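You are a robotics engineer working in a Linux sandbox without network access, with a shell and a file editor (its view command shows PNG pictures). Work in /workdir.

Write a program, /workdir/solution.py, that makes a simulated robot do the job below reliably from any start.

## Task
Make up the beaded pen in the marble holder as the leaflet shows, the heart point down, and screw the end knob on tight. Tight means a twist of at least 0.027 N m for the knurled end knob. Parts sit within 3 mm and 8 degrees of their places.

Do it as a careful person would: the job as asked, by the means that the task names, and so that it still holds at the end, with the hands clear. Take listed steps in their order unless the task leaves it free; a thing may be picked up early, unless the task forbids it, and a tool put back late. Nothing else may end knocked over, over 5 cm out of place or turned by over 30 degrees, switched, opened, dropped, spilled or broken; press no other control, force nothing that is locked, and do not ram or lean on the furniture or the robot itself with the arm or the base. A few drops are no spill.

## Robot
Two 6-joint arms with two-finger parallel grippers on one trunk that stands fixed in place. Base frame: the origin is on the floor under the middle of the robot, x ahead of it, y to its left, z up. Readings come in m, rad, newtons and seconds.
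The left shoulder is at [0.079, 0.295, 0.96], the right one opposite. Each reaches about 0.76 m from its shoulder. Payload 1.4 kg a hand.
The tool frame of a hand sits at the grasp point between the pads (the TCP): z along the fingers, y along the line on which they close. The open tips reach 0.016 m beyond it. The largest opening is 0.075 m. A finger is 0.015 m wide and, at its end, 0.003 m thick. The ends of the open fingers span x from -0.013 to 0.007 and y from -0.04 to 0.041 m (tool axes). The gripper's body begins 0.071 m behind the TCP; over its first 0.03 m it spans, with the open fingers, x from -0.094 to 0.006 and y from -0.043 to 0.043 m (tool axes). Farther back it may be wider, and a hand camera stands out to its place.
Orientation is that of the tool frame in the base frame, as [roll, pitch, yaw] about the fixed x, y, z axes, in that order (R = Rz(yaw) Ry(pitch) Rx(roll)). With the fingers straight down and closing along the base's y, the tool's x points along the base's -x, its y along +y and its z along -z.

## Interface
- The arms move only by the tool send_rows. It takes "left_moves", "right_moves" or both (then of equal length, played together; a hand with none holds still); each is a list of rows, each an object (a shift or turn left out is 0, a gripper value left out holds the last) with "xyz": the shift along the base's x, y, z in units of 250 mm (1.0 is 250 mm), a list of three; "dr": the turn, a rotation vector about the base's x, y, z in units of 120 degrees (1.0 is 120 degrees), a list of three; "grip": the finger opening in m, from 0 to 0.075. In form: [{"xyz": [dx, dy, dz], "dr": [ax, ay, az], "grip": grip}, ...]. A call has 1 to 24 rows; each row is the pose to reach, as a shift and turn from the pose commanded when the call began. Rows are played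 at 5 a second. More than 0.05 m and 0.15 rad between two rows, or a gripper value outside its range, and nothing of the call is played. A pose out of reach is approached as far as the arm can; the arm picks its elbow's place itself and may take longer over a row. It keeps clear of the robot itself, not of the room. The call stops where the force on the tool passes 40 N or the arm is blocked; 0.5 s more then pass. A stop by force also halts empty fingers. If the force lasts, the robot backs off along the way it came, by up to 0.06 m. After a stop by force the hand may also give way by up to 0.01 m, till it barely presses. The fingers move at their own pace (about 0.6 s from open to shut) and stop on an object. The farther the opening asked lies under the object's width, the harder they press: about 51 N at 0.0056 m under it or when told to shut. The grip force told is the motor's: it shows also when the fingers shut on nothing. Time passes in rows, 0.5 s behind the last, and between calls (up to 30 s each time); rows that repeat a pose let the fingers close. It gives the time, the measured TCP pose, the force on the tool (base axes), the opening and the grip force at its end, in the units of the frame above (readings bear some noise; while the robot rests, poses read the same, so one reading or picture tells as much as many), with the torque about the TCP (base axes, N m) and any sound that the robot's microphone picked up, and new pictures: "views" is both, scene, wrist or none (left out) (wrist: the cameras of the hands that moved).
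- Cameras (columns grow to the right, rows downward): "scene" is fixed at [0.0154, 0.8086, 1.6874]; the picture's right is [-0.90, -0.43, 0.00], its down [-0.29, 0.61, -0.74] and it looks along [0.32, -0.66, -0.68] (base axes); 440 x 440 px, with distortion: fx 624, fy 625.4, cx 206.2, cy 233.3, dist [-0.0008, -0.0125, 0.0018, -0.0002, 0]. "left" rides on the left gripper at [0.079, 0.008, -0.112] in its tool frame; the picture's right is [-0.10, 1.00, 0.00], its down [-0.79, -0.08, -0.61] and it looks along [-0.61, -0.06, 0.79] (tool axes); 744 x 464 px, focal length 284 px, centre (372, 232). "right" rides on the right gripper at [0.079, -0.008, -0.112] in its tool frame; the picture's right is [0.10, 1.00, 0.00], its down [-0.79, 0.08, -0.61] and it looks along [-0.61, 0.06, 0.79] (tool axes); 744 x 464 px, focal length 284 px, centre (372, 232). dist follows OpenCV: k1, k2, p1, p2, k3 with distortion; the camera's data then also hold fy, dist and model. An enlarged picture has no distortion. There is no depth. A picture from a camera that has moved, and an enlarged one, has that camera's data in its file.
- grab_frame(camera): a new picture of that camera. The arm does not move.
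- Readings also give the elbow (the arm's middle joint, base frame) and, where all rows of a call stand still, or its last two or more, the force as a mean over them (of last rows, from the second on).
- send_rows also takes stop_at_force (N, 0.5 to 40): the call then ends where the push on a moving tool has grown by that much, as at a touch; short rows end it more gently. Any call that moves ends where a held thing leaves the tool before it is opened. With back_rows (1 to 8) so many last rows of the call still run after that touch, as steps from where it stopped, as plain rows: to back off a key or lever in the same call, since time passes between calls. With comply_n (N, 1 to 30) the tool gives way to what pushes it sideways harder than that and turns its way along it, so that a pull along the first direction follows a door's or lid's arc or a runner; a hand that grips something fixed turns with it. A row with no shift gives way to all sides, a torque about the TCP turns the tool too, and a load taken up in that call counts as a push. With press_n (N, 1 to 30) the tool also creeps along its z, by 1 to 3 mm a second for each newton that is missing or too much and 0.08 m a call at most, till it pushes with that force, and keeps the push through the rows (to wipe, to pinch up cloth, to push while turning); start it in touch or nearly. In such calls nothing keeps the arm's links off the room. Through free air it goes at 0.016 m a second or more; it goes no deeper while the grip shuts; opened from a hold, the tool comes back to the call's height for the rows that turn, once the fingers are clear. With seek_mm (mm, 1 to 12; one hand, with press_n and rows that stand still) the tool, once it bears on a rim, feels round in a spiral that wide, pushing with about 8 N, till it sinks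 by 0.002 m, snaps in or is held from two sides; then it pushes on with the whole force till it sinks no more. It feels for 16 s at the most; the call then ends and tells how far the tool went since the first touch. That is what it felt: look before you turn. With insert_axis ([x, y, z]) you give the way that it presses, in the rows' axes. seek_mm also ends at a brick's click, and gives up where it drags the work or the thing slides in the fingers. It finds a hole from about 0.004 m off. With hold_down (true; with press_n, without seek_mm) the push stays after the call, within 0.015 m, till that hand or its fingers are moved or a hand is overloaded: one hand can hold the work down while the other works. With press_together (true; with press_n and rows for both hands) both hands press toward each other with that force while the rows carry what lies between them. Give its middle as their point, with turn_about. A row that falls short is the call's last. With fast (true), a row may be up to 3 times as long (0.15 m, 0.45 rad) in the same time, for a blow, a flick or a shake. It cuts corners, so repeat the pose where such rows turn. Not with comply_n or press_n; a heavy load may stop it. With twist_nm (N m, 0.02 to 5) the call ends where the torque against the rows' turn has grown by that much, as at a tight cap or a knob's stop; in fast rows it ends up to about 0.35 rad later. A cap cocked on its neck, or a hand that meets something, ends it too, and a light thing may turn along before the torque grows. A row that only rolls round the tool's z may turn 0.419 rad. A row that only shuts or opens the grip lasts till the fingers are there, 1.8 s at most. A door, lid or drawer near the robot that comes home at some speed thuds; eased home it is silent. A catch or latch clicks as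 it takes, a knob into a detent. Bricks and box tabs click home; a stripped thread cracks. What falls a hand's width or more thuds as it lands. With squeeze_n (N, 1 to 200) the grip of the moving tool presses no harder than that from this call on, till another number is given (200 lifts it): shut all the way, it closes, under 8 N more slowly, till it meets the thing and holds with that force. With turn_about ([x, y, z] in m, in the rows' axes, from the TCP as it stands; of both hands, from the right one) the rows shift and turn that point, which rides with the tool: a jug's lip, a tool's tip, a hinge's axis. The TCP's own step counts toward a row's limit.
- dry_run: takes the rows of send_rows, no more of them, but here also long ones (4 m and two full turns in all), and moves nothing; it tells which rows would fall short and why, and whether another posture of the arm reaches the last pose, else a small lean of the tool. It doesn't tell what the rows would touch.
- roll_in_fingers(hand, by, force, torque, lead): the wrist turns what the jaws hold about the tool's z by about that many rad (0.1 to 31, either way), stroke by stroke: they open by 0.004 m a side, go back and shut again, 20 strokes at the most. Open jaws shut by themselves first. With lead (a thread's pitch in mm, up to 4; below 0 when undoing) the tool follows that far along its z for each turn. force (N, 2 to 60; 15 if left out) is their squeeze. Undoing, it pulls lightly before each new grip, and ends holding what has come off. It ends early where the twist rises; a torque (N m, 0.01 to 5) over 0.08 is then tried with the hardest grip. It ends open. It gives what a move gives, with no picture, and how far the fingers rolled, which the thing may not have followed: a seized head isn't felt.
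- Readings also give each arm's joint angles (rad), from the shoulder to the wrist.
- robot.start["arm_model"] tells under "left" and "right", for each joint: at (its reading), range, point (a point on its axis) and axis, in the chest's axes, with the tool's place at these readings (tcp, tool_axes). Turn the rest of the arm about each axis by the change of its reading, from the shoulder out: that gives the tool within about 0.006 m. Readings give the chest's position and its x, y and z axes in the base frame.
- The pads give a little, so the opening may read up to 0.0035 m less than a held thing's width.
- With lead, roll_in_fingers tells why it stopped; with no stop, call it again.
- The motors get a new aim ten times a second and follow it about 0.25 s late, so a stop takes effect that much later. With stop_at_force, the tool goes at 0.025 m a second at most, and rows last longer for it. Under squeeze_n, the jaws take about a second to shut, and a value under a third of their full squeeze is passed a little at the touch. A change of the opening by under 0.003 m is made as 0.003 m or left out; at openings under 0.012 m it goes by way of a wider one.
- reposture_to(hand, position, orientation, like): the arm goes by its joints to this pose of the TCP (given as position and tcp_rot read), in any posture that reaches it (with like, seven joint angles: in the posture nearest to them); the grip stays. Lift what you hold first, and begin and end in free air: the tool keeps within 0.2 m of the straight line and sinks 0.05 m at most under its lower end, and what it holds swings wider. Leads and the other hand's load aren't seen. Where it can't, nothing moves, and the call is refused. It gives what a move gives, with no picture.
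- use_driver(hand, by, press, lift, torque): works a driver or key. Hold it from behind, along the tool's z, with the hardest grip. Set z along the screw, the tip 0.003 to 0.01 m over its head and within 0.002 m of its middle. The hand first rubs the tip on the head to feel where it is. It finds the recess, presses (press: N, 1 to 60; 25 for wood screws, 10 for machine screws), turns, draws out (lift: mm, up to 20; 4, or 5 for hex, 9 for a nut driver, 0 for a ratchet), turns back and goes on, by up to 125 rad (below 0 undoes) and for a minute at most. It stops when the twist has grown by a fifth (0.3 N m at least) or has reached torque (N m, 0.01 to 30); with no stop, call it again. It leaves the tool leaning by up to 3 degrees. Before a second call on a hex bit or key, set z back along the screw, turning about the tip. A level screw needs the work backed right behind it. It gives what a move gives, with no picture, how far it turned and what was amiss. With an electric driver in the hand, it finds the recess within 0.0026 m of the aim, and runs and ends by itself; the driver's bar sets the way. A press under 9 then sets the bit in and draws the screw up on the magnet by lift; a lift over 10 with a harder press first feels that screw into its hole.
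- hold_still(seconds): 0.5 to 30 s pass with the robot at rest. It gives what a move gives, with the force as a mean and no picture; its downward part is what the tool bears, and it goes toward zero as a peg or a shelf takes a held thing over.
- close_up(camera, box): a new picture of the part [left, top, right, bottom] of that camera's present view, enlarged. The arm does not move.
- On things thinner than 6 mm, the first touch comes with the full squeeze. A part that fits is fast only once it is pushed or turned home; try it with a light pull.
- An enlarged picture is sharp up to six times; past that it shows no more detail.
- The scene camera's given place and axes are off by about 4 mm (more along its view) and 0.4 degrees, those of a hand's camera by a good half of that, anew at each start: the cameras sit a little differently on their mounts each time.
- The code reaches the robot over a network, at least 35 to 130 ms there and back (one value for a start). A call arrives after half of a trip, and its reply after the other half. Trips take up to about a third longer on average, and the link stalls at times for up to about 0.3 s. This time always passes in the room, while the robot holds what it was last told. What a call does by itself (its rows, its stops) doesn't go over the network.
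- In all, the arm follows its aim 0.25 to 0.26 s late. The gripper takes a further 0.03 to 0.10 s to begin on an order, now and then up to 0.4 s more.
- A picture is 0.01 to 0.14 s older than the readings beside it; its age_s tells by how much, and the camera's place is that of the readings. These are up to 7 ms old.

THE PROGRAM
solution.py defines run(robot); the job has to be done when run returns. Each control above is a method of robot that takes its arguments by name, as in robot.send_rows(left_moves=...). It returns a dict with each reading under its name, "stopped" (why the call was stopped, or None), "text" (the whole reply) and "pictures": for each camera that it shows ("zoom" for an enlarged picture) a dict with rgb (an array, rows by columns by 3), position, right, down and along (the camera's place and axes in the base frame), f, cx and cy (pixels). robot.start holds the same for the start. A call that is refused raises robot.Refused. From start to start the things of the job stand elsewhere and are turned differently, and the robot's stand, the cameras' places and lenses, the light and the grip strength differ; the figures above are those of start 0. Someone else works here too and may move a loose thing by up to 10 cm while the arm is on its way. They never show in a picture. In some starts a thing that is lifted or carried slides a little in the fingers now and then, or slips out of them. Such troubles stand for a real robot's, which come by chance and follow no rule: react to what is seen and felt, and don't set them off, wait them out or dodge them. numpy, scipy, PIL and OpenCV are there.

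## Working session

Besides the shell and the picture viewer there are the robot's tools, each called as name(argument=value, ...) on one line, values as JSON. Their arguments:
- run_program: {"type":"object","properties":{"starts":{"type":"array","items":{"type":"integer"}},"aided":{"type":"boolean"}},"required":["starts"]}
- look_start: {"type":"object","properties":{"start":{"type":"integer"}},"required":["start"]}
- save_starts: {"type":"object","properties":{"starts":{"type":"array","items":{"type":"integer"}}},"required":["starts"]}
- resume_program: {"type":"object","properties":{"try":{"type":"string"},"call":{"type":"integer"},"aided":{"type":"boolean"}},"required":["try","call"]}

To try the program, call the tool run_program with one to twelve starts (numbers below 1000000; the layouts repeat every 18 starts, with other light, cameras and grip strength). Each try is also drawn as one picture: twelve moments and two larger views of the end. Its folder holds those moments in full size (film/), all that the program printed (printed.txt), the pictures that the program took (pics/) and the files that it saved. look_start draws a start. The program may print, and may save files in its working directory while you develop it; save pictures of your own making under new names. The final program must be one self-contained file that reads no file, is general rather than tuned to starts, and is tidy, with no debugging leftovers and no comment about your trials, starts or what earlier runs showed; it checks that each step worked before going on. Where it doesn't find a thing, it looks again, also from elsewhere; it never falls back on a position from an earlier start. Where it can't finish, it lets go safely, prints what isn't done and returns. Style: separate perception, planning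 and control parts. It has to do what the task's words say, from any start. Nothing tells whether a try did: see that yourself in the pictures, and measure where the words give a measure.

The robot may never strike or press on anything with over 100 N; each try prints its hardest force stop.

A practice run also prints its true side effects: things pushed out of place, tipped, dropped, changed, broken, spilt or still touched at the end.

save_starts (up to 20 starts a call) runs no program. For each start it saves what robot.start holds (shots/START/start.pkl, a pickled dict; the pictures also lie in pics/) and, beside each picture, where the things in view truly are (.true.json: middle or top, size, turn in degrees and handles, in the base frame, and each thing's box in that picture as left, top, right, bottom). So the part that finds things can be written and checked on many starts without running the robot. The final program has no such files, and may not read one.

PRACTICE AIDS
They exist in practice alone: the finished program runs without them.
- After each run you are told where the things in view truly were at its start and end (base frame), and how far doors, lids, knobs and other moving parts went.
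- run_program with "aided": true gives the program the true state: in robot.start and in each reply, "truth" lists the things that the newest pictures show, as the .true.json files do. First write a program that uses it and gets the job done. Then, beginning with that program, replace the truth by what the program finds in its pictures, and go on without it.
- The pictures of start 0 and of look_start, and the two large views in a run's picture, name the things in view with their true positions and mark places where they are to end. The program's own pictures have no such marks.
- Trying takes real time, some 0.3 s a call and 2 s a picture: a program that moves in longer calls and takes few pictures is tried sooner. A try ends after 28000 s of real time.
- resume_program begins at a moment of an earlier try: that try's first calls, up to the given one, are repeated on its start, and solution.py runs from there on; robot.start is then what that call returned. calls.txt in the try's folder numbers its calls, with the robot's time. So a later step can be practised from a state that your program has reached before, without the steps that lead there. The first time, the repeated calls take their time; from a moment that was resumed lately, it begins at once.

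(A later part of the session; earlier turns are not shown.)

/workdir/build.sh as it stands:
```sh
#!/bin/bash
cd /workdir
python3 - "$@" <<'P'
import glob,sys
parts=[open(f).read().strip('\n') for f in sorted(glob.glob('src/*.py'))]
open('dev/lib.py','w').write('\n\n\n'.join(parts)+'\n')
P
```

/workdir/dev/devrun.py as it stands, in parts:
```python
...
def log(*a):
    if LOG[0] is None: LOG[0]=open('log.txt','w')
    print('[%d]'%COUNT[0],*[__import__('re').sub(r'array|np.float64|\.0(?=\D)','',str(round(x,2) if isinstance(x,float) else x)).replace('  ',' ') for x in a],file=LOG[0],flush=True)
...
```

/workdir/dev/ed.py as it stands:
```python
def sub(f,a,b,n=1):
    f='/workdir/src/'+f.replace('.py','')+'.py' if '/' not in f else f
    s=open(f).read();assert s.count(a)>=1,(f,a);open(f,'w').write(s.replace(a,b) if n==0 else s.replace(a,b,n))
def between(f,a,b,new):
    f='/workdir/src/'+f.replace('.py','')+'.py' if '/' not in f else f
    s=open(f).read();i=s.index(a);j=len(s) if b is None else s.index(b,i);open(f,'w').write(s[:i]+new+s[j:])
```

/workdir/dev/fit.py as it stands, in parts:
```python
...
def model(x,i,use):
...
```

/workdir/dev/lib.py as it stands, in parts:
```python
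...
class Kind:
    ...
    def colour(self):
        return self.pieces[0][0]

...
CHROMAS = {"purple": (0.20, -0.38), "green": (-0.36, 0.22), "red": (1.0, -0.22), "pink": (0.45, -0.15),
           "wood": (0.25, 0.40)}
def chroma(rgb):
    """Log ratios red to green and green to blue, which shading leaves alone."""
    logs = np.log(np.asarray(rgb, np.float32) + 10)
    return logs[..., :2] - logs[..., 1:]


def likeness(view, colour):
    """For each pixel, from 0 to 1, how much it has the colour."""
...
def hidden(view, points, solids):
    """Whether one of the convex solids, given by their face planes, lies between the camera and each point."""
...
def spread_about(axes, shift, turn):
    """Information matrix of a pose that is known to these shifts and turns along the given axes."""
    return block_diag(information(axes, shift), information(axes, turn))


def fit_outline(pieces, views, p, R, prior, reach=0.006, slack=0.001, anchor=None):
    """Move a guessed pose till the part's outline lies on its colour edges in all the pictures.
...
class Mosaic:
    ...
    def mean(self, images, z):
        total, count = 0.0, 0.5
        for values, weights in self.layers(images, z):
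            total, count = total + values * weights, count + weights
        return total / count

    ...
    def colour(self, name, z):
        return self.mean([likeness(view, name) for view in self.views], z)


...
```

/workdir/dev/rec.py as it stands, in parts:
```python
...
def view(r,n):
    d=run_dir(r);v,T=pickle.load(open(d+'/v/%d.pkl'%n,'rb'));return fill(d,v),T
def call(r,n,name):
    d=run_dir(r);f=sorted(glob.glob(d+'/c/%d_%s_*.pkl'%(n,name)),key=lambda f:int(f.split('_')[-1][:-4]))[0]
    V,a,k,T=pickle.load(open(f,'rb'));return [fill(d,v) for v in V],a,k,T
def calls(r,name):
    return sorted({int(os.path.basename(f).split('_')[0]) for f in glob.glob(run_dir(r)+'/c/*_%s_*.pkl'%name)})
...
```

```bash
cd /workdir; cat > /tmp/e2.py <<'E'
import sys; sys.path.insert(0,'/workdir/dev')
from ed import *
between('30_fit','def likeness(','def hidden(','''def likeness(view, colour):
    """For each pixel, from 0 to 1, how much it has the colour."""
    if colour == "dark" and colour not in view.cache:
        view.cache[colour] = np.clip(np.log(160 / (view.rgb.max(2).astype(np.float32) + 1)), 0, 1.2)
    if colour not in view.cache:
        warm, yellow = np.moveaxis(chroma(view.rgb) - view.model.white, -1, 0)
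        if colour == "gold":
            value = (yellow - 0.33 - 1.5 * np.maximum(np.abs(warm - 0.22) - 0.15, 0)) / 0.35
        else:
            x, y = np.array(CHROMAS[colour]) / np.sum(np.square(CHROMAS[colour]))
            along, across = x * warm + y * yellow, np.abs(x * yellow - y * warm)
            value = (along - 1.2 * np.maximum(across - 0.15, 0) - 0.2) / 0.5
            if colour == "pink":
                value = np.minimum(value, (2.0 - along) / 0.4)
        value = np.clip(value, 0, 1).astype(np.float32)
        view.cache[colour] = with_glints(view, value) if colour == "gold" else value
    return view.cache[colour]


def with_glints(view, metal):
    """The likeness of a metal, with the narrow white glints on it filled in."""
    def disc(angle):
        return cv2.getStructuringElement(cv2.MORPH_ELLIPSE, (int(angle * view.f) | 1,) * 2)

    glints = cv2.morphologyEx((view.rgb[..., :2].min(2) > 235).astype(np.uint8), cv2.MORPH_TOPHAT, disc(0.016))
    beside = cv2.dilate((metal > 0.6).astype(np.uint8), disc(0.026))
    return cv2.morphologyEx(np.maximum(metal, glints & beside), cv2.MORPH_CLOSE, disc(0.006))


''')
E
python3 /tmp/e2.py; ./build.sh; cd dev; export OMP_NUM_THREADS=1; cat > f1.py <<'E'
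# fit the finger's shape to watcher pictures
from rec import *
D=[]
for r in ['32.0','32.1','32.2','32.4','32.5','32.6','32.7','32.8']:
    last=None
    for n in calls(r,'locate_load'):
        V,a,k,T=call(r,n,'locate_load');v=V[1];P,R,o=v.hands[1];key=np.round((v.place-P)@R/0.08).tolist()+[a[0].kind.name]
        if key!=last:
            v.hands=v.hands[:1];D.append((r,n,v,P,R,o))
        last=key
print(len(D))
def fingers(x,o):
    back,slope,t0,ts,cb,cf,fs,gap,rnd=x
    pts=[]
    for z,ins in((16.3,rnd),(16.3-rnd,0),(-25,0)):
        d=16.3-z;b=back-slope*d;f=6+fs*d;t=t0+ts*d
        pts+=[(b+ins,0,z),(f-ins,0,z),(b+ins+cb*t,t,z),(f-ins-cf*t,t,z)]
    pts=np.array(pts)/1000+[0,o/2+gap/1000,0]
    return tuple(('dark',pts*[1,s,1]) for s in(1,-1))
def score(x,show=False):
    S=[]
    for r,n,v,P,R,o in D:
        f=fit_outline(fingers(x,o),[v],P,R,spread_about(R,1e-5,1e-3),0.012,0.01);S.append(f)
    return S
if __name__=='__main__':
    x=np.array([-5,0.9,3,0.2,0.0,0.0,0.0,0.3,1.0]);st=np.array([1,0.08,0.8,0.06,0.3,0.2,0.04,0.5,0.7])
    sc=lambda x:np.mean([f.support for f in score(x)])
    t=time.time();best=sc(x);print(best,time.time()-t,flush=True)
    for it in range(3):
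        for j in range(len(x)):
            for s in(1,-1):
                moved=False
                while time.time()-t<520:
                    y=x.copy();y[j]+=s*st[j];b=sc(y)
                    if b<=best or y[8]<0.05: break
                    x,best,moved=y,b,True
                if moved: break
        print(np.round(x,2).tolist(),best,flush=True);st*=0.6
E
python3 f1.py
```

```text
101
0.645153852804394 7.447293996810913
[-5.0, 0.9, 2.2, 0.2, 0.0, 0.0, 0.0, 0.3, 1.0] 0.66140783460234
[-5.6, 0.9, 2.2, 0.2, 0.0, 0.0, 0.0, 0.3, 1.0] 0.66692346078237
[-5.96, 0.9, 1.91, 0.2, 0.0, -0.07, -0.01, 0.3, 1.25] 0.6708288568360445
```

```bash
cd /workdir; ls; wc -l src/*.py; cat build.sh; cat dev/sol_dev.py; cat dev/devrun.py; cat dev/ed.py
```

```text
a.png
b.png
build.sh
cache
dev
pics
runs
scenes0.png
scenes1.png
shots
solution.py
src
src_032
src_old
start0
tab.py
    23 src/00_head.py
   148 src/10_geometry.py
   123 src/15_shapes.py
   151 src/17_obstacles.py
   196 src/20_calib.py
   207 src/30_fit.py
   282 src/32_survey.py
   170 src/35_locate.py
   202 src/40_plan.py
   252 src/45_grasp.py
   201 src/50_control.py
   116 src/55_crew.py
    74 src/57_screw.py
   335 src/60_job.py
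  2480 total
#!/bin/bash
cd /workdir
python3 - "$@" <<'P'
import glob,sys
parts=[open(f).read().strip('\n') for f in sorted(glob.glob('src/*.py'))]
open('dev/lib.py','w').write('\n\n\n'.join(parts)+'\n')
P
import sys
sys.path.insert(0,'/workdir/dev')
import devrun
def run(robot):
    devrun.go(robot)
"""dev wrapper: logs, saved views, checkpoints"""
from harness import *
import traceback
np.set_printoptions(precision=1,suppress=True,linewidth=200)
LOG=[None];T0=time.time()
def log(*a):
    if LOG[0] is None: LOG[0]=open('log.txt','w')
    print('[%d]'%COUNT[0],*[__import__('re').sub(r'array|np.float64|\.0(?=\D)','',str(round(x,2) if isinstance(x,float) else x)).replace('  ',' ') for x in a],file=LOG[0],flush=True)
def mm(v): return np.round(np.asarray(v,float)*1000,1)
def dg(v): return np.round(np.degrees(v),1)
def keep(v):
    w=copy.copy(v);w.rgb=None;w.cache={};v.n=w.n=COUNT[0]
    os.makedirs('v',exist_ok=True);pickle.dump((w,dict(TRUTH)),open('v/%d.pkl'%COUNT[0],'wb'))
    cv2.imwrite('v/%d.png'%COUNT[0],v.rgb[...,::-1],[cv2.IMWRITE_PNG_COMPRESSION,1])
def wrap_fn(owner,name,after=None,before=None):
    f=getattr(owner,name)
    @functools.wraps(f)
    def g(*a,**k):
        if before: before(*a,**k)
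        r=f(*a,**k)
        if after: after(r,*a,**k)
        return r
    setattr(owner,name,g)
KN={'purple bead':PURPLE,'gold spacer':SPACER,'heart bead':HEART,'green bead':GREEN,'knurled end knob':KNOB,'pen barrel':BARREL}
NK={v.name:k for k,v in KN.items()}
def truth_of(kind,p):
    ts=TRUTH.get(NK[kind.name])
    if not ts: return ''
    t=min(ts,key=lambda t:norm(np.array(t['centre'])-p))
    return 'T-off %s yaw %s tilt %s'%(mm(p-np.array(t['centre'])),t['yaw'],t['tilt'])
def pd(p): return 'None' if p is None else '%s %s ax%s yaw%d %s'%(p.kind.name,mm(p.p),dg(p.axis[:2]) if p.axis[2]>0.9 else 'lying %d/%d'%(dg(heading(p.axis)),dg(np.arcsin(p.axis[2]))),dg(heading(p.R[:,0])),truth_of(p.kind,p.p))
def gd(g):
    R=g.load.picked_with;u=g.load.turn[:,2]
    return '%s yaw%4d tilt%3d lean%3d hold%3d w%4.1f o%2d gz%.1f c%.2f'%(g.planner.model.side[0],np.degrees(heading(np.cross(R[:,1],UP))),np.degrees(np.arctan2(-R[2,0],-R[2,2])),np.degrees(np.arcsin(R[2,1])),np.degrees(np.arctan2(-u[0],-u[2])),g.load.width*1000,g.opening*1000,g.load.offset[2]*1000,g.cost)
FITS=[];CALLS=[]
def ns(views): return [getattr(v,'n',None) for v in views]
def record(name):
    def b(views,*a,**k):
        FITS.clear();os.makedirs('c',exist_ok=True)
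        vs=[]
        for v in views: w=copy.copy(v);w.rgb=None;w.cache={};vs.append(w)
        pickle.dump((vs,a,k,dict(TRUTH)),open('c/%d_%s_%d.pkl'%(COUNT[0],name,len(CALLS)),'wb'));CALLS.append(name)
    return b
def sup(): return np.round(max(FITS,key=lambda f:f.support).supports,2).tolist() if FITS else None
def kind_reduce(k): return (getattr,(sys.modules['lib'].KINDS_,k.name))
class _K: pass
def _kind(name): return [k for k in KN.values() if k.name==name][0]
Kind.__reduce__=lambda k:(_kind,(k.name,))
SENDS=[]
def install():
    def bs(a,aims,grip=None,**o): a._b=(a.motors.copy(),a.joints.copy(),a.aim.copy(),a.lag.state.copy())
    wrap_fn(Arm,'send',lambda r,a,aims,grip=None,**o:SENDS.append((COUNT[0],a.side,*a._b,np.array(aims),a.motors.copy(),a.joints.copy(),grip,o,getattr(a,'_path',None))) or setattr(a,'_path',None),bs)
    wrap_fn(Arm,'follow',None,lambda a,path,free=True,**o:setattr(a,'_path',(np.array(path),free)))
    wrap_fn(Arm,'zoom',lambda v,*a,**k:keep(v));wrap_fn(Arm,'look',lambda v,*a,**k:keep(v))
    wrap_fn(lib,'fit_outline',lambda f,*a,**k:FITS.append(f))
    wrap_fn(lib,'calibrate',lambda r,*a:log('calib %.2f'%r))
    wrap_fn(lib,'read_scene',lambda s,*a:log('scene table',mm(s.table),'holder',mm(s.holder),'pen',bool(s.pen),'walls',len(s.walls),'blocks',len(s.blocks),[(p.kind.name[:3],*mm(p.p).astype(int).tolist()) for p in s.parts]),record('read_scene'))
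    wrap_fn(lib,'identify',lambda p,V,s:log('identify',ns(V),s.kind.name,mm(s.p),'->',pd(p),sup()),record('identify'))
    wrap_fn(lib,'relocate',lambda p,V,s:log(' relocate',ns(V),p and mm(p.p-s.p),pd(p),sup()),record('relocate'))
    wrap_fn(lib,'locate_socket',lambda r,V,g:log(' socket',ns(V),r and (mm(r[0]),mm(r[0]-g),dg(r[1])),[(t['centre'],t['yaw']) for t in TRUTH.get('marble pen holder',[])]),record('locate_socket'))
    wrap_fn(lib,'locate_load',lambda r,V,l:log('  load',ns(V),'off',mm((r[0].p-V[0].tcp)@V[0].tool),pd(r[0]),sup(),len(FITS),mm(r[1][1].place-V[1].place)),record('locate_load'))
    wrap_fn(lib,'locate_pen',lambda r,V,*a,**k:log('  pen',ns(V),pd(r[0]),sup()),record('locate_pen'))
    wrap_fn(lib,'height_on_pen',lambda r,V,pen,K,e:log('  height',K.name,r and mm(r),'expected',mm(e),sup()),record('height_on_pen'))
    wrap_fn(Job,'pick',lambda a,j,g,p:log('picked opening',mm(a.opening)),lambda j,g,p:log('PICK',p.kind.name,gd(g)))
    wrap_fn(Arm,'shut',lambda r,a,s:log('  shut',s,mm(a.opening),'at',mm(a.pose[0])))
    wrap_fn(Job,'put_down',None,lambda j,a,pose=None:log('PUT DOWN',pose and mm(pose[0])))
    wrap_fn(Arm,'landing',lambda r,a,p,t:log('  landing miss',mm(r[0]),'wrist',mm((r[1]-a.joints)[WRIST])))
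    wrap_fn(Arm,'dip',lambda r,a,by:log('  dip',mm(by),'went',mm(a.model.pose(a._b[1])[0][2]-a.pose[0][2]),mm(a.motors-a._b[0])))
    wrap_fn(Job,'measure',lambda r,j,w:log(' => across, along',mm(r)))
    wrap_fn(Job,'post_watcher',lambda r,c,w,t,l:log(' watcher dist',mm(norm(w.partner.view().place-t)),'elev',90-dg(angle_between(w.partner.view().place-t,UP)),'az diff',dg(wrap(heading(w.partner.view().place-t)-heading(w.view().place-t))),'worker yaw',dg(heading(np.cross(w.pose[1][:,1],UP)))))
    wrap_fn(Screwing,'stroke',lambda r,s,R,sq,**k:log(' stroke',sq,k,r,'yaw',dg(heading(np.cross(s.arm.pose[1][:,1],UP)))))
    wrap_fn(Screwing,'run',None,lambda s:log('SCREW',s.arm.side,dg(heading(np.cross(s.first[:,1],UP))),dg(heading(np.cross(s.last[:,1],UP))),'tilt',dg(np.arccos(-s.first[2,2]))))
    def cp(j,*a):
        log('---- step',j.placed,'real %ds'%(time.time()-T0),'cpu %ds'%time.process_time())
        for V in j.views.values():
            for v in V: v.cache={}
        pickle.dump((j,dict(TRUTH),COUNT[0]),open('cp%d.pkl'%COUNT[0],'wb'))
    wrap_fn(Job,'fetch',None,cp);wrap_fn(Job,'deliver',None,cp)
    wrap_fn(Screwing,'__init__',None,lambda s,c:cp(JOB[0]))
    f=Setback.__init__
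    def init(e,*a): f(e,*a);log('SETBACK',*a)
    Setback.__init__=init
JOB=[None]
def go(robot,resume=None,setbacks=3):
    lib.MOST_SETBACKS=setbacks
    install();r=attach(robot)
    try:
        if resume:
            j=JOB[0]=restore(resume);skip=[Crew.withdraw,Job.take_stock]
            def once(o,n):
                f=getattr(o,n)
                def g(*a): setattr(o,n,f)
                setattr(o,n,g)
            once(Crew,'withdraw');once(Job,'take_stock')
        else: j=JOB[0]=Job(r)
        j.run()
    except Exception:
        log(traceback.format_exc());print(traceback.format_exc()[-1500:])
    pickle.dump(SENDS,open('sends.pkl','wb'))
    log('END real %ds'%(time.time()-T0),'cpu %ds'%time.process_time())
def sub(f,a,b,n=1):
    f='/workdir/src/'+f.replace('.py','')+'.py' if '/' not in f else f
    s=open(f).read();assert s.count(a)>=1,(f,a);open(f,'w').write(s.replace(a,b) if n==0 else s.replace(a,b,n))
def between(f,a,b,new):
    f='/workdir/src/'+f.replace('.py','')+'.py' if '/' not in f else f
    s=open(f).read();i=s.index(a);j=len(s) if b is None else s.index(b,i);open(f,'w').write(s[:i]+new+s[j:])
```

```bash
cd /workdir; cat src/00_head.py src/10_geometry.py src/15_shapes.py src/17_obstacles.py
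```

```text
"""Make up the beaded pen in the marble holder.

The hand cameras first calibrate both arms and map the table. Then one hand fetches each part while the
other hand's camera watches from the side, so that the part can be lined up with the socket or the rod.
"""

import copy
import functools
import itertools
from dataclasses import dataclass, field, replace

import cv2
import numpy as np
from scipy import ndimage
from scipy.linalg import block_diag
from scipy.sparse.csgraph import dijkstra
from scipy.spatial import ConvexHull
from scipy.spatial.distance import cdist
from scipy.spatial.transform import Rotation


class Setback(Exception):
    """A step did not work out; a fresh look at the table may mend it."""
# =============================================================================
# Geometry
# =============================================================================

UP = np.array([0.0, 0.0, 1.0])
MOVING_JOINTS = [0, 1, 3, 4, 5, 6]      # the readings list a seventh joint that is fixed


def unit(v):
    v = np.asarray(v, float)
    return v / np.maximum(np.linalg.norm(v, axis=-1, keepdims=True), 1e-12)


def norm(v):
    return np.linalg.norm(v, axis=-1)


def rot(vector):
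    """Rotation matrix (or matrices) of a rotation vector."""
    vector = np.array(vector, float)
    return Rotation.from_rotvec(vector.reshape(-1, 3)).as_matrix().reshape(vector.shape + (3,))


def rotvec(matrix):
    return Rotation.from_matrix(np.reshape(matrix, (-1, 3, 3))).as_rotvec().reshape(np.shape(matrix)[:-1])


def spin(yaw):
    """Rotation (or rotations) about the upright."""
    return rot(np.multiply.outer(yaw, UP))


def apply(R, v):
    """Each vector turned by its rotation."""
    return np.einsum("...ij,...j->...i", R, v)


def wrap(angle, period=2 * np.pi):
    return (angle + period / 2) % period - period / 2


def heading(v):
    return np.arctan2(v[..., 1], v[..., 0])


def level(angle):
    """Horizontal unit vector with that heading."""
    return np.stack([np.cos(angle), np.sin(angle), np.zeros_like(angle)], axis=-1)


def angle_between(a, b):
    return np.arccos(np.clip(np.sum(unit(a) * unit(b), axis=-1), -1, 1))


def turn_onto(a, b):
    """The smallest rotation that takes direction a to direction b."""
    axis = np.cross(a, b)
    if norm(axis) < 1e-9:
        axis = frame_around(a)[:, 0]
    return rot(unit(axis) * angle_between(a, b))


def frame_around(axis):
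    """A right-handed frame whose third column is the axis."""
    z = unit(axis)
    x = unit(np.cross([0.0, 1.0, 0.0] if abs(z[1]) < 0.9 else [1.0, 0.0, 0.0], z))
    return np.column_stack([x, np.cross(z, x), z])


def tool_rotation(yaw, tilt):
    """Fingers down with the camera behind, then tipped forward by tilt and headed along yaw."""
    return spin(yaw) @ rot(np.multiply.outer(tilt, [0, -1, 0])) @ np.diag([-1.0, 1.0, -1.0])


def combinations_of(*lists):
    """Arrays that run through every combination of the lists' items together."""
    picks = np.indices([len(items) for items in lists]).reshape(len(lists), -1)
    return [np.asarray(items)[pick] for items, pick in zip(lists, picks)]


def nearest_point(origins, directions):
    """The point that lies closest to all the given rays."""
    across = np.eye(3) - directions[:, :, None] * directions[:, None, :]
    return np.linalg.solve(across.sum(0) + 1e-12 * np.eye(3), np.einsum("nij,nj->i", across, origins))


class Chain:
    """Kinematics of one arm; every method takes a batch of joint vectors."""

    def __init__(self, start, side):
        model = start["arm_model"][side]
        origin, axes = np.array(start["chest position"]), np.array(start["chest axes"])
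        self.rest = np.array(model["at"])[MOVING_JOINTS]
        self.limits = np.array(model["range"])[MOVING_JOINTS]
        self.points = np.array(model["point"])[MOVING_JOINTS] @ axes + origin
        self.axes = unit(np.array(model["axis"])[MOVING_JOINTS] @ axes)
        self.tcp = np.array(model["tcp"]) @ axes + origin
        self.tool = rot(rotvec((np.array(model["tool_axes"]) @ axes).T))
        self.cross = np.cross(np.eye(3), self.axes[:, None, :])

    def forward(self, q):
        """TCP, tool rotation, joint points and joint axes."""
        turn = (np.asarray(q) - self.rest)[..., None, None]
        turns = np.eye(3) + np.sin(turn) * self.cross + (1 - np.cos(turn)) * (self.cross @ self.cross)
        R = np.broadcast_to(np.eye(3), turn.shape[:-3] + (3, 3))
        shift = np.zeros(turn.shape[:-3] + (3,))
        points, axes = [], []
        for j in range(6):
            points.append(R @ self.points[j] + shift)
            axes.append(R @ self.axes[j])
            R = R @ turns[..., j, :, :]
            shift = points[-1] - R @ self.points[j]
        return R @ self.tcp + shift, R @ self.tool, np.stack(points, -2), np.stack(axes, -2)

    def pose(self, q):
        return self.forward(q)[:2]

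    def jacobian(self, q):
        """TCP, tool rotation, and how the joints shift and turn the tool."""
        p, R, points, axes = self.forward(q)
        columns = np.concatenate([np.cross(axes, p[..., None, :] - points), axes], -1)
        return p, R, np.swapaxes(columns, -1, -2)

    def inverse(self, p, R, seed=None):
        """Joints for tool poses with the elbow up, and whether each pose is reached."""
        p = np.asarray(p, float)
        if seed is None:
            seed = np.zeros(p.shape[:-1] + (6,)) + [0.0, 0.5, 1.5, 0.7, np.pi / 2, 0.0]
            swing = heading(p - self.points[0]) - heading(self.points[3] - self.points[0])
            seed[..., 0] = self.rest[0] + swing * self.axes[0, 2]
        shape = p.shape[:-1]
        q = np.array(np.broadcast_to(seed, shape + (6,))).reshape(-1, 6)
        p, R = p.reshape(-1, 3), np.broadcast_to(R, shape + (3, 3)).reshape(-1, 3, 3)
        busy, misses = np.arange(len(p)), np.full(len(p), np.inf)
        for attempt in range(30):
            at, turned, jacobian = self.jacobian(q[busy])
            error = np.hstack([p[busy] - at, 0.3 * rotvec(R[busy] @ np.swapaxes(turned, 1, 2))])
            gaining = (norm(error) > 1e-6) & ((norm(error) < 0.95 * misses[busy]) | (attempt < 8))
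            misses[busy] = norm(error)
            busy, error, jacobian = busy[gaining], error[gaining], jacobian[gaining] * np.repeat([1, 0.3], 3)[:, None]
            if not len(busy):
                break
            transposed = np.swapaxes(jacobian, 1, 2)
            damping = (1e-8 + 0.02 * np.sum(error ** 2, 1))[:, None, None] * np.eye(6)
            step = np.linalg.solve(transposed @ jacobian + damping, transposed @ error[..., None])[..., 0]
            step /= np.maximum(1.0, np.abs(step).max(1, keepdims=True) / 0.5)
            q[busy] = np.clip(q[busy] + step, self.limits[:, 0] - 0.2, self.limits[:, 1] + 0.2)
        return q.reshape(shape + (6,)), misses.reshape(shape) < 1e-4
# =============================================================================
# Shapes of the parts, the hand and the things around them
# =============================================================================


def turned_solid(profile, sides=48):
    """Points on a solid of revolution about z, from (radius, z) pairs in mm."""
    ring = level(np.arange(sides) * 2 * np.pi / sides)
    return np.vstack([radius * ring + z * UP for radius, z in profile]) / 1000


def dome(radius, base, rise, angles):
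    return [(radius * np.cos(a), base + rise * np.sin(a)) for a in np.radians(angles)]


def heart_lobe(sign):
    """One convex half of the heart, whose faces look along y."""
    rim = np.array([(0, -10), (4.5, -10), (9.3, -5.0), (12.3, -0.5), (13, 3.5), (12.3, 6.8), (9.8, 9.3),
                    (6.3, 10), (2.8, 8.9), (0, 6.3)])
    face = rim + (rim[:, :1] > 0) * unit((5, 1) - rim) * 1.0
    return np.array([(sign * x, side * y, z) for outline, y in ((rim, 4.3), (face, 5.5))
                     for x, z in outline for side in (1, -1)]) / 1000


def barrel_pieces(foot=-64, rod_foot=9):
    """The barrel's six-sided body, collar and rod; foot and rod_foot tell in mm where they begin to show."""
    body = turned_solid([(4.6 if foot == -64 else 5.77, foot), (5.77, foot + 2), (5.77, 5)], 6)[:, [1, 0, 2]]
    return (("pink", body), ("gold", turned_solid([(5.5, 5), (5.5, 9)], 24)),
            ("gold", turned_solid([(1.3, rod_foot), (1.3, 78.4), (0.7, 79)], 16)))


def all_round(width, height=0.0):
    return tuple((angle, width, height, 0.0) for angle in range(0, 360, 15))


@dataclass(frozen=True, eq=False)
class Kind:
    """A sort of part. Its frame has z along the bore, pointing up in the finished pen."""

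    name: str
    pieces: tuple           # convex pieces of its outline, as (colour, points)
    height: float
    squeeze: float          # N
    grips: tuple            # (hand's heading in degrees, width between the pads, height on the part, drawback)
    rests: tuple            # ways to lie, as (turn from upright, degrees of yaw after which it looks the same)
    tilts: tuple = tuple(range(-30, 80, 5))     # degrees by which a hand may lean against the bore
    reversible: bool = False
    soft: bool = False

    @property
    def colour(self):
        return self.pieces[0][0]

    @property
    def points(self):
        return np.vstack([points for _, points in self.pieces])

    @property
    def is_ball(self):
        return self.pieces[0][1] is BALL


UPRIGHT, ON_SIDE = (0, 0, 0), (0, np.pi / 2, 0)
BALL = turned_solid(dome(8, 0, 8, np.linspace(-61, 61, 15)))
PURPLE = Kind("purple bead", (("purple", BALL),), 0.014, 3, all_round(0.016), ((UPRIGHT, 0),),
              reversible=True, soft=True)
GREEN = replace(PURPLE, name="green bead", pieces=(("green", BALL),))
SPACER = Kind("gold spacer", (("gold", turned_solid([(3.3, -4), (6.85, -2.3), (6.85, 2.3), (3.3, 4)])),),
              0.008, 5, all_round(0.014), ((UPRIGHT, 0), (ON_SIDE, 180)), reversible=True)
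HEART = Kind("heart bead", (("red", heart_lobe(1)), ("red", heart_lobe(-1))), 0.020, 3,
             ((0, 0.011, 0.0, 0.0), (180, 0.011, 0.0, 0.0), (90, 0.026, 0.0035, 0.6), (270, 0.026, 0.0035, 0.6)),
             ((UPRIGHT, 180), ((np.pi / 2, 0, 0), 360), ((0, 0.88, 0), 360), ((np.pi, 0, 0), 180)), soft=True)
KNOB = Kind("end knob", (("gold", turned_solid([(6.3, -8), (6.9, -7.4)] + dome(6.9, 1.5, 6.5, range(0, 90, 11)))),),
            0.016, 5, all_round(0.014, -0.003), ((UPRIGHT, 0), (ON_SIDE, 360)))
BARREL = Kind("pen barrel", barrel_pieces() + (("gold", turned_solid([(0.6, -79), (4.0, -64)], 24)),), 0.158, 25,
              tuple((angle, 0.010 if angle % 60 else 0.0115, -0.031, 0.0) for angle in range(0, 360, 30)),
              ((ON_SIDE, 360),), tilts=(60, 65, 70))
BEADS = (PURPLE, SPACER, HEART, SPACER, GREEN)      # from the collar up, as the leaflet shows them

PINK_MIDDLE, COLLAR_TOP, ROD_TOP = -0.0295, 0.009, 0.079     # in the barrel's frame
HOLDER_RADIUS, HOLDER_HEIGHT, SOCKET_DEPTH = 0.040, 0.044, 0.036
MOUTH_LEVEL, KNOB_SEAT = SOCKET_DEPTH - ROD_TOP, 0.083      # likewise, once the pen stands in the holder
HOLDER = turned_solid([(42, 2), (42, -44)])         # about the socket's mouth, a little enlarged


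def stack_top(count):
    """Height in the barrel's frame up to which so many beads fill the rod."""
    return COLLAR_TOP + sum(kind.height for kind in BEADS[:count])


def seat_of(kind, count):
    """Height in the barrel's frame at which a part's middle comes to rest over so many beads."""
    return KNOB_SEAT + 0.002 if kind is KNOB else stack_top(count) + kind.height / 2


def pen_pieces(count):
    """What shows of the pen in the holder with so many beads on. The heart spins freely, so it only hides things."""
    pieces = barrel_pieces(1000 * MOUTH_LEVEL, 1000 * stack_top(count))
    for k, kind in enumerate(BEADS[:count]):
        colour, points = (None, turned_solid([(6, -10), (13, 0), (13, 10)], 16)) if kind is HEART else kind.pieces[0]
        pieces += ((colour, points + (stack_top(k) + kind.height / 2) * UP),)
    return pieces


PAD_DEPTHS = (0.010, 0.011, 0.012, 0.013, 0.0138, 0.0145, 0.0152)      # along the tool's z, where the pads may hold


def hand_pieces(opening):
    """The fingers and the body of a hand, as convex point sets in its tool frame."""
    def slab(stations):
        return np.array([(x, y, z) for z, back, front, inner, outer in stations
                         for x in (back, front) for y in (inner, outer)]) / 1000

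    stations = [(17, -5, 7, 0, 3), (-3, -23, 7, 0, 7), (-33, -50, 7, 0, 22), (-52, -94, 7, 0, 28)]
    finger = [slab(pair) for pair in zip(stations, stations[1:])]
    fingers = [(piece + [0, opening / 2, 0]) * [1, side, 1] for side in (1, -1) for piece in finger]
    rail = slab([(-56, -94, 7, -46, 46), (-88, -94, 7, -46, 46)])
    motor = turned_solid([(31, -88), (31, -200)], 8) + [-0.044, 0, 0]
    return fingers + [rail, motor]


def fingertips(opening):
    return np.array([(x, side * (opening / 2 + 0.003), 0.017) for x in (-0.005, 0.007) for side in (1, -1)])
def box_points(length, width, bottom, top):
    return np.array([(x * length / 2, y * width / 2, z)
                     for z in (bottom, top) for x, y in ((1, 1), (-1, 1), (-1, -1), (1, -1))])


BOARD = box_points(0.136, 0.100, 0.0, 0.010)
BOARD_PEGS = np.array([(x, y, 0.017) for x in (-0.046, 0.0, 0.046) for y in (-0.028, 0.028)])
REST_HEIGHT, REST_BED, DISPENSER_HEIGHT = 0.020, 0.009, 0.082      # REST_BED: from the barrel down to the rest's plate
FAR = 0.04                                                          # larger gaps are not told apart


@dataclass(eq=False)
class Block:
    """An upright obstacle over a convex footprint, given by its corners and a rounding radius."""

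    corners: np.ndarray
    radius: float
    top: float

    def aside(self, points):
        """Level distance of each point from the footprint; below zero inside."""
        corners = np.atleast_2d(self.corners) @ np.array([1, 1j, 0])[:self.corners.shape[-1]]
        offsets = (points[..., 0] + 1j * points[..., 1])[..., None] - corners
        sides = np.roll(corners, -1) - corners
        shares = offsets * sides.conj() / np.maximum(np.abs(sides) ** 2, 1e-12)
        inside = (shares.imag > 0).all(-1) | (shares.imag < 0).all(-1)
        return np.abs(offsets - shares.real.clip(0, 1) * sides).min(-1) * np.where(inside, -1, 1) - self.radius

    def gap(self, points, radii=0.0):
        """Distance of each point or sphere from the block; below zero inside."""
        corners, margin = np.atleast_2d(self.corners), self.radius + radii + FAR
        near = points[..., 2] < self.top + radii + FAR
        for k in (0, 1):
            near &= (points[..., k] > corners[:, k].min() - margin) & (points[..., k] < corners[:, k].max() + margin)
        aside, above = self.aside(points[near]), points[near][:, 2] - self.top
        gaps = np.full(points.shape[:-1], np.inf)
        gaps[near] = np.where((aside > 0) & (above > 0), np.hypot(aside, above), np.maximum(aside, above))
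        return np.minimum(gaps - radii, FAR)


@dataclass(eq=False)
class Wall:
    """A sheet and all that is behind it."""

    middle: np.ndarray
    normal: np.ndarray
    half_width: float = np.inf

    def gap(self, points, radii=0.0):
        along = unit(np.cross(self.normal, UP))
        beside = np.abs(points @ along - self.middle @ along) - self.half_width
        return np.maximum(points @ self.normal - self.middle @ self.normal, beside) - radii


@dataclass(eq=False)
class Part:
    """A part and where it is. While it is only sighted, its kind is a guess from its colour."""

    kind: Kind
    p: np.ndarray
    R: np.ndarray = field(default_factory=lambda: np.eye(3))
    identified: bool = False

    @property
    def points(self):
        return self.p + self.kind.points @ self.R.T

    @property
    def axis(self):
        return self.R[:, 2]

    @property
    def foot(self):
        return self.points[:, 2].min()

    def at(self, height):
        """The point on its axis at that height in its own frame."""
        return self.p + height * self.axis

    def as_sighting(self):
        return Part(BARREL, self.at(PINK_MIDDLE), self.R) if self.kind is BARREL else Part(self.kind, self.p)

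    @property
    def block(self):
        points = self.points
        if self.kind is BARREL:
            return Block(np.array([self.at(-ROD_TOP), self.at(ROD_TOP)]), 0.006, points[:, 2].max())
        doubt = 0.0 if self.identified else 0.004
        return Block(self.p, norm((points - self.p)[:, :2]).max() + doubt, points[:, 2].max() + doubt)


def standing_pen(mouth):
    return Part(BARREL, mouth - MOUTH_LEVEL * UP)


@dataclass(eq=False)
class Load:
    """A part in a hand: its place and turn in the tool frame, and the hand's turn when it was picked up."""

    kind: Kind
    offset: np.ndarray
    turn: np.ndarray
    width: float
    picked_with: np.ndarray

    def part(self, p, R):
        return Part(self.kind, p + R @ self.offset, R @ self.turn, True)

    def tool_pose(self, p, R):
        """The pose (or poses) of the tool that gives the part this pose."""
        tool = R @ self.turn.T
        return p - tool @ self.offset, tool

    @property
    def overhang(self):
        """How far the fingertips reach past the part's lower end."""
        return max(0.0, -((fingertips(self.width) - self.offset) @ self.turn[:, 2]).min() - self.kind.height / 2)


@dataclass(eq=False)
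class Scene:
    """What is known of the table."""

    table: float
    walls: list
    blocks: list = field(default_factory=list)
    bare: np.ndarray = None         # mask of the free table on the grid
    holder: np.ndarray = None       # the socket's mouth
    socket_yaw: float = None        # the heading of one of its flats
    parts: list = field(default_factory=list)
    pen: Part = None                # the barrel, once it stands in the holder
    soundings: list = field(default_factory=list)       # points measured on the table's top

    def obstacles(self, without=()):
        things = self.walls + self.blocks + [part.block for part in self.parts if part not in without]
        if self.holder is not None:
            things.append(Block(self.holder, HOLDER_RADIUS + 0.002, self.holder[2]))
        if self.pen and self.pen not in without:
            things.append(Block(self.pen.at(0.04), 0.014, self.pen.at(ROD_TOP + KNOB.height)[2]))
        return [thing for thing in things if thing not in without]

    def table_at(self, point):
        """The table's height as measured near a place."""
        soundings = np.array(self.soundings + [np.r_[self.holder[:2], self.table]])
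        return np.average(soundings[:, 2], weights=1 / (norm((soundings - point)[:, :2]) + 0.03) ** 2)

    def support(self, part):
        """The block on which a part lies, or None for the table."""
        under = [block for block in self.blocks if block.corners.ndim > 1 and block.aside(part.at(
            part.kind.grips[0][2])) < 0 and part.foot > (self.table + min(block.top, self.table + 0.014)) / 2]
        return min(under, key=lambda block: abs(block.top - part.foot), default=None)
```

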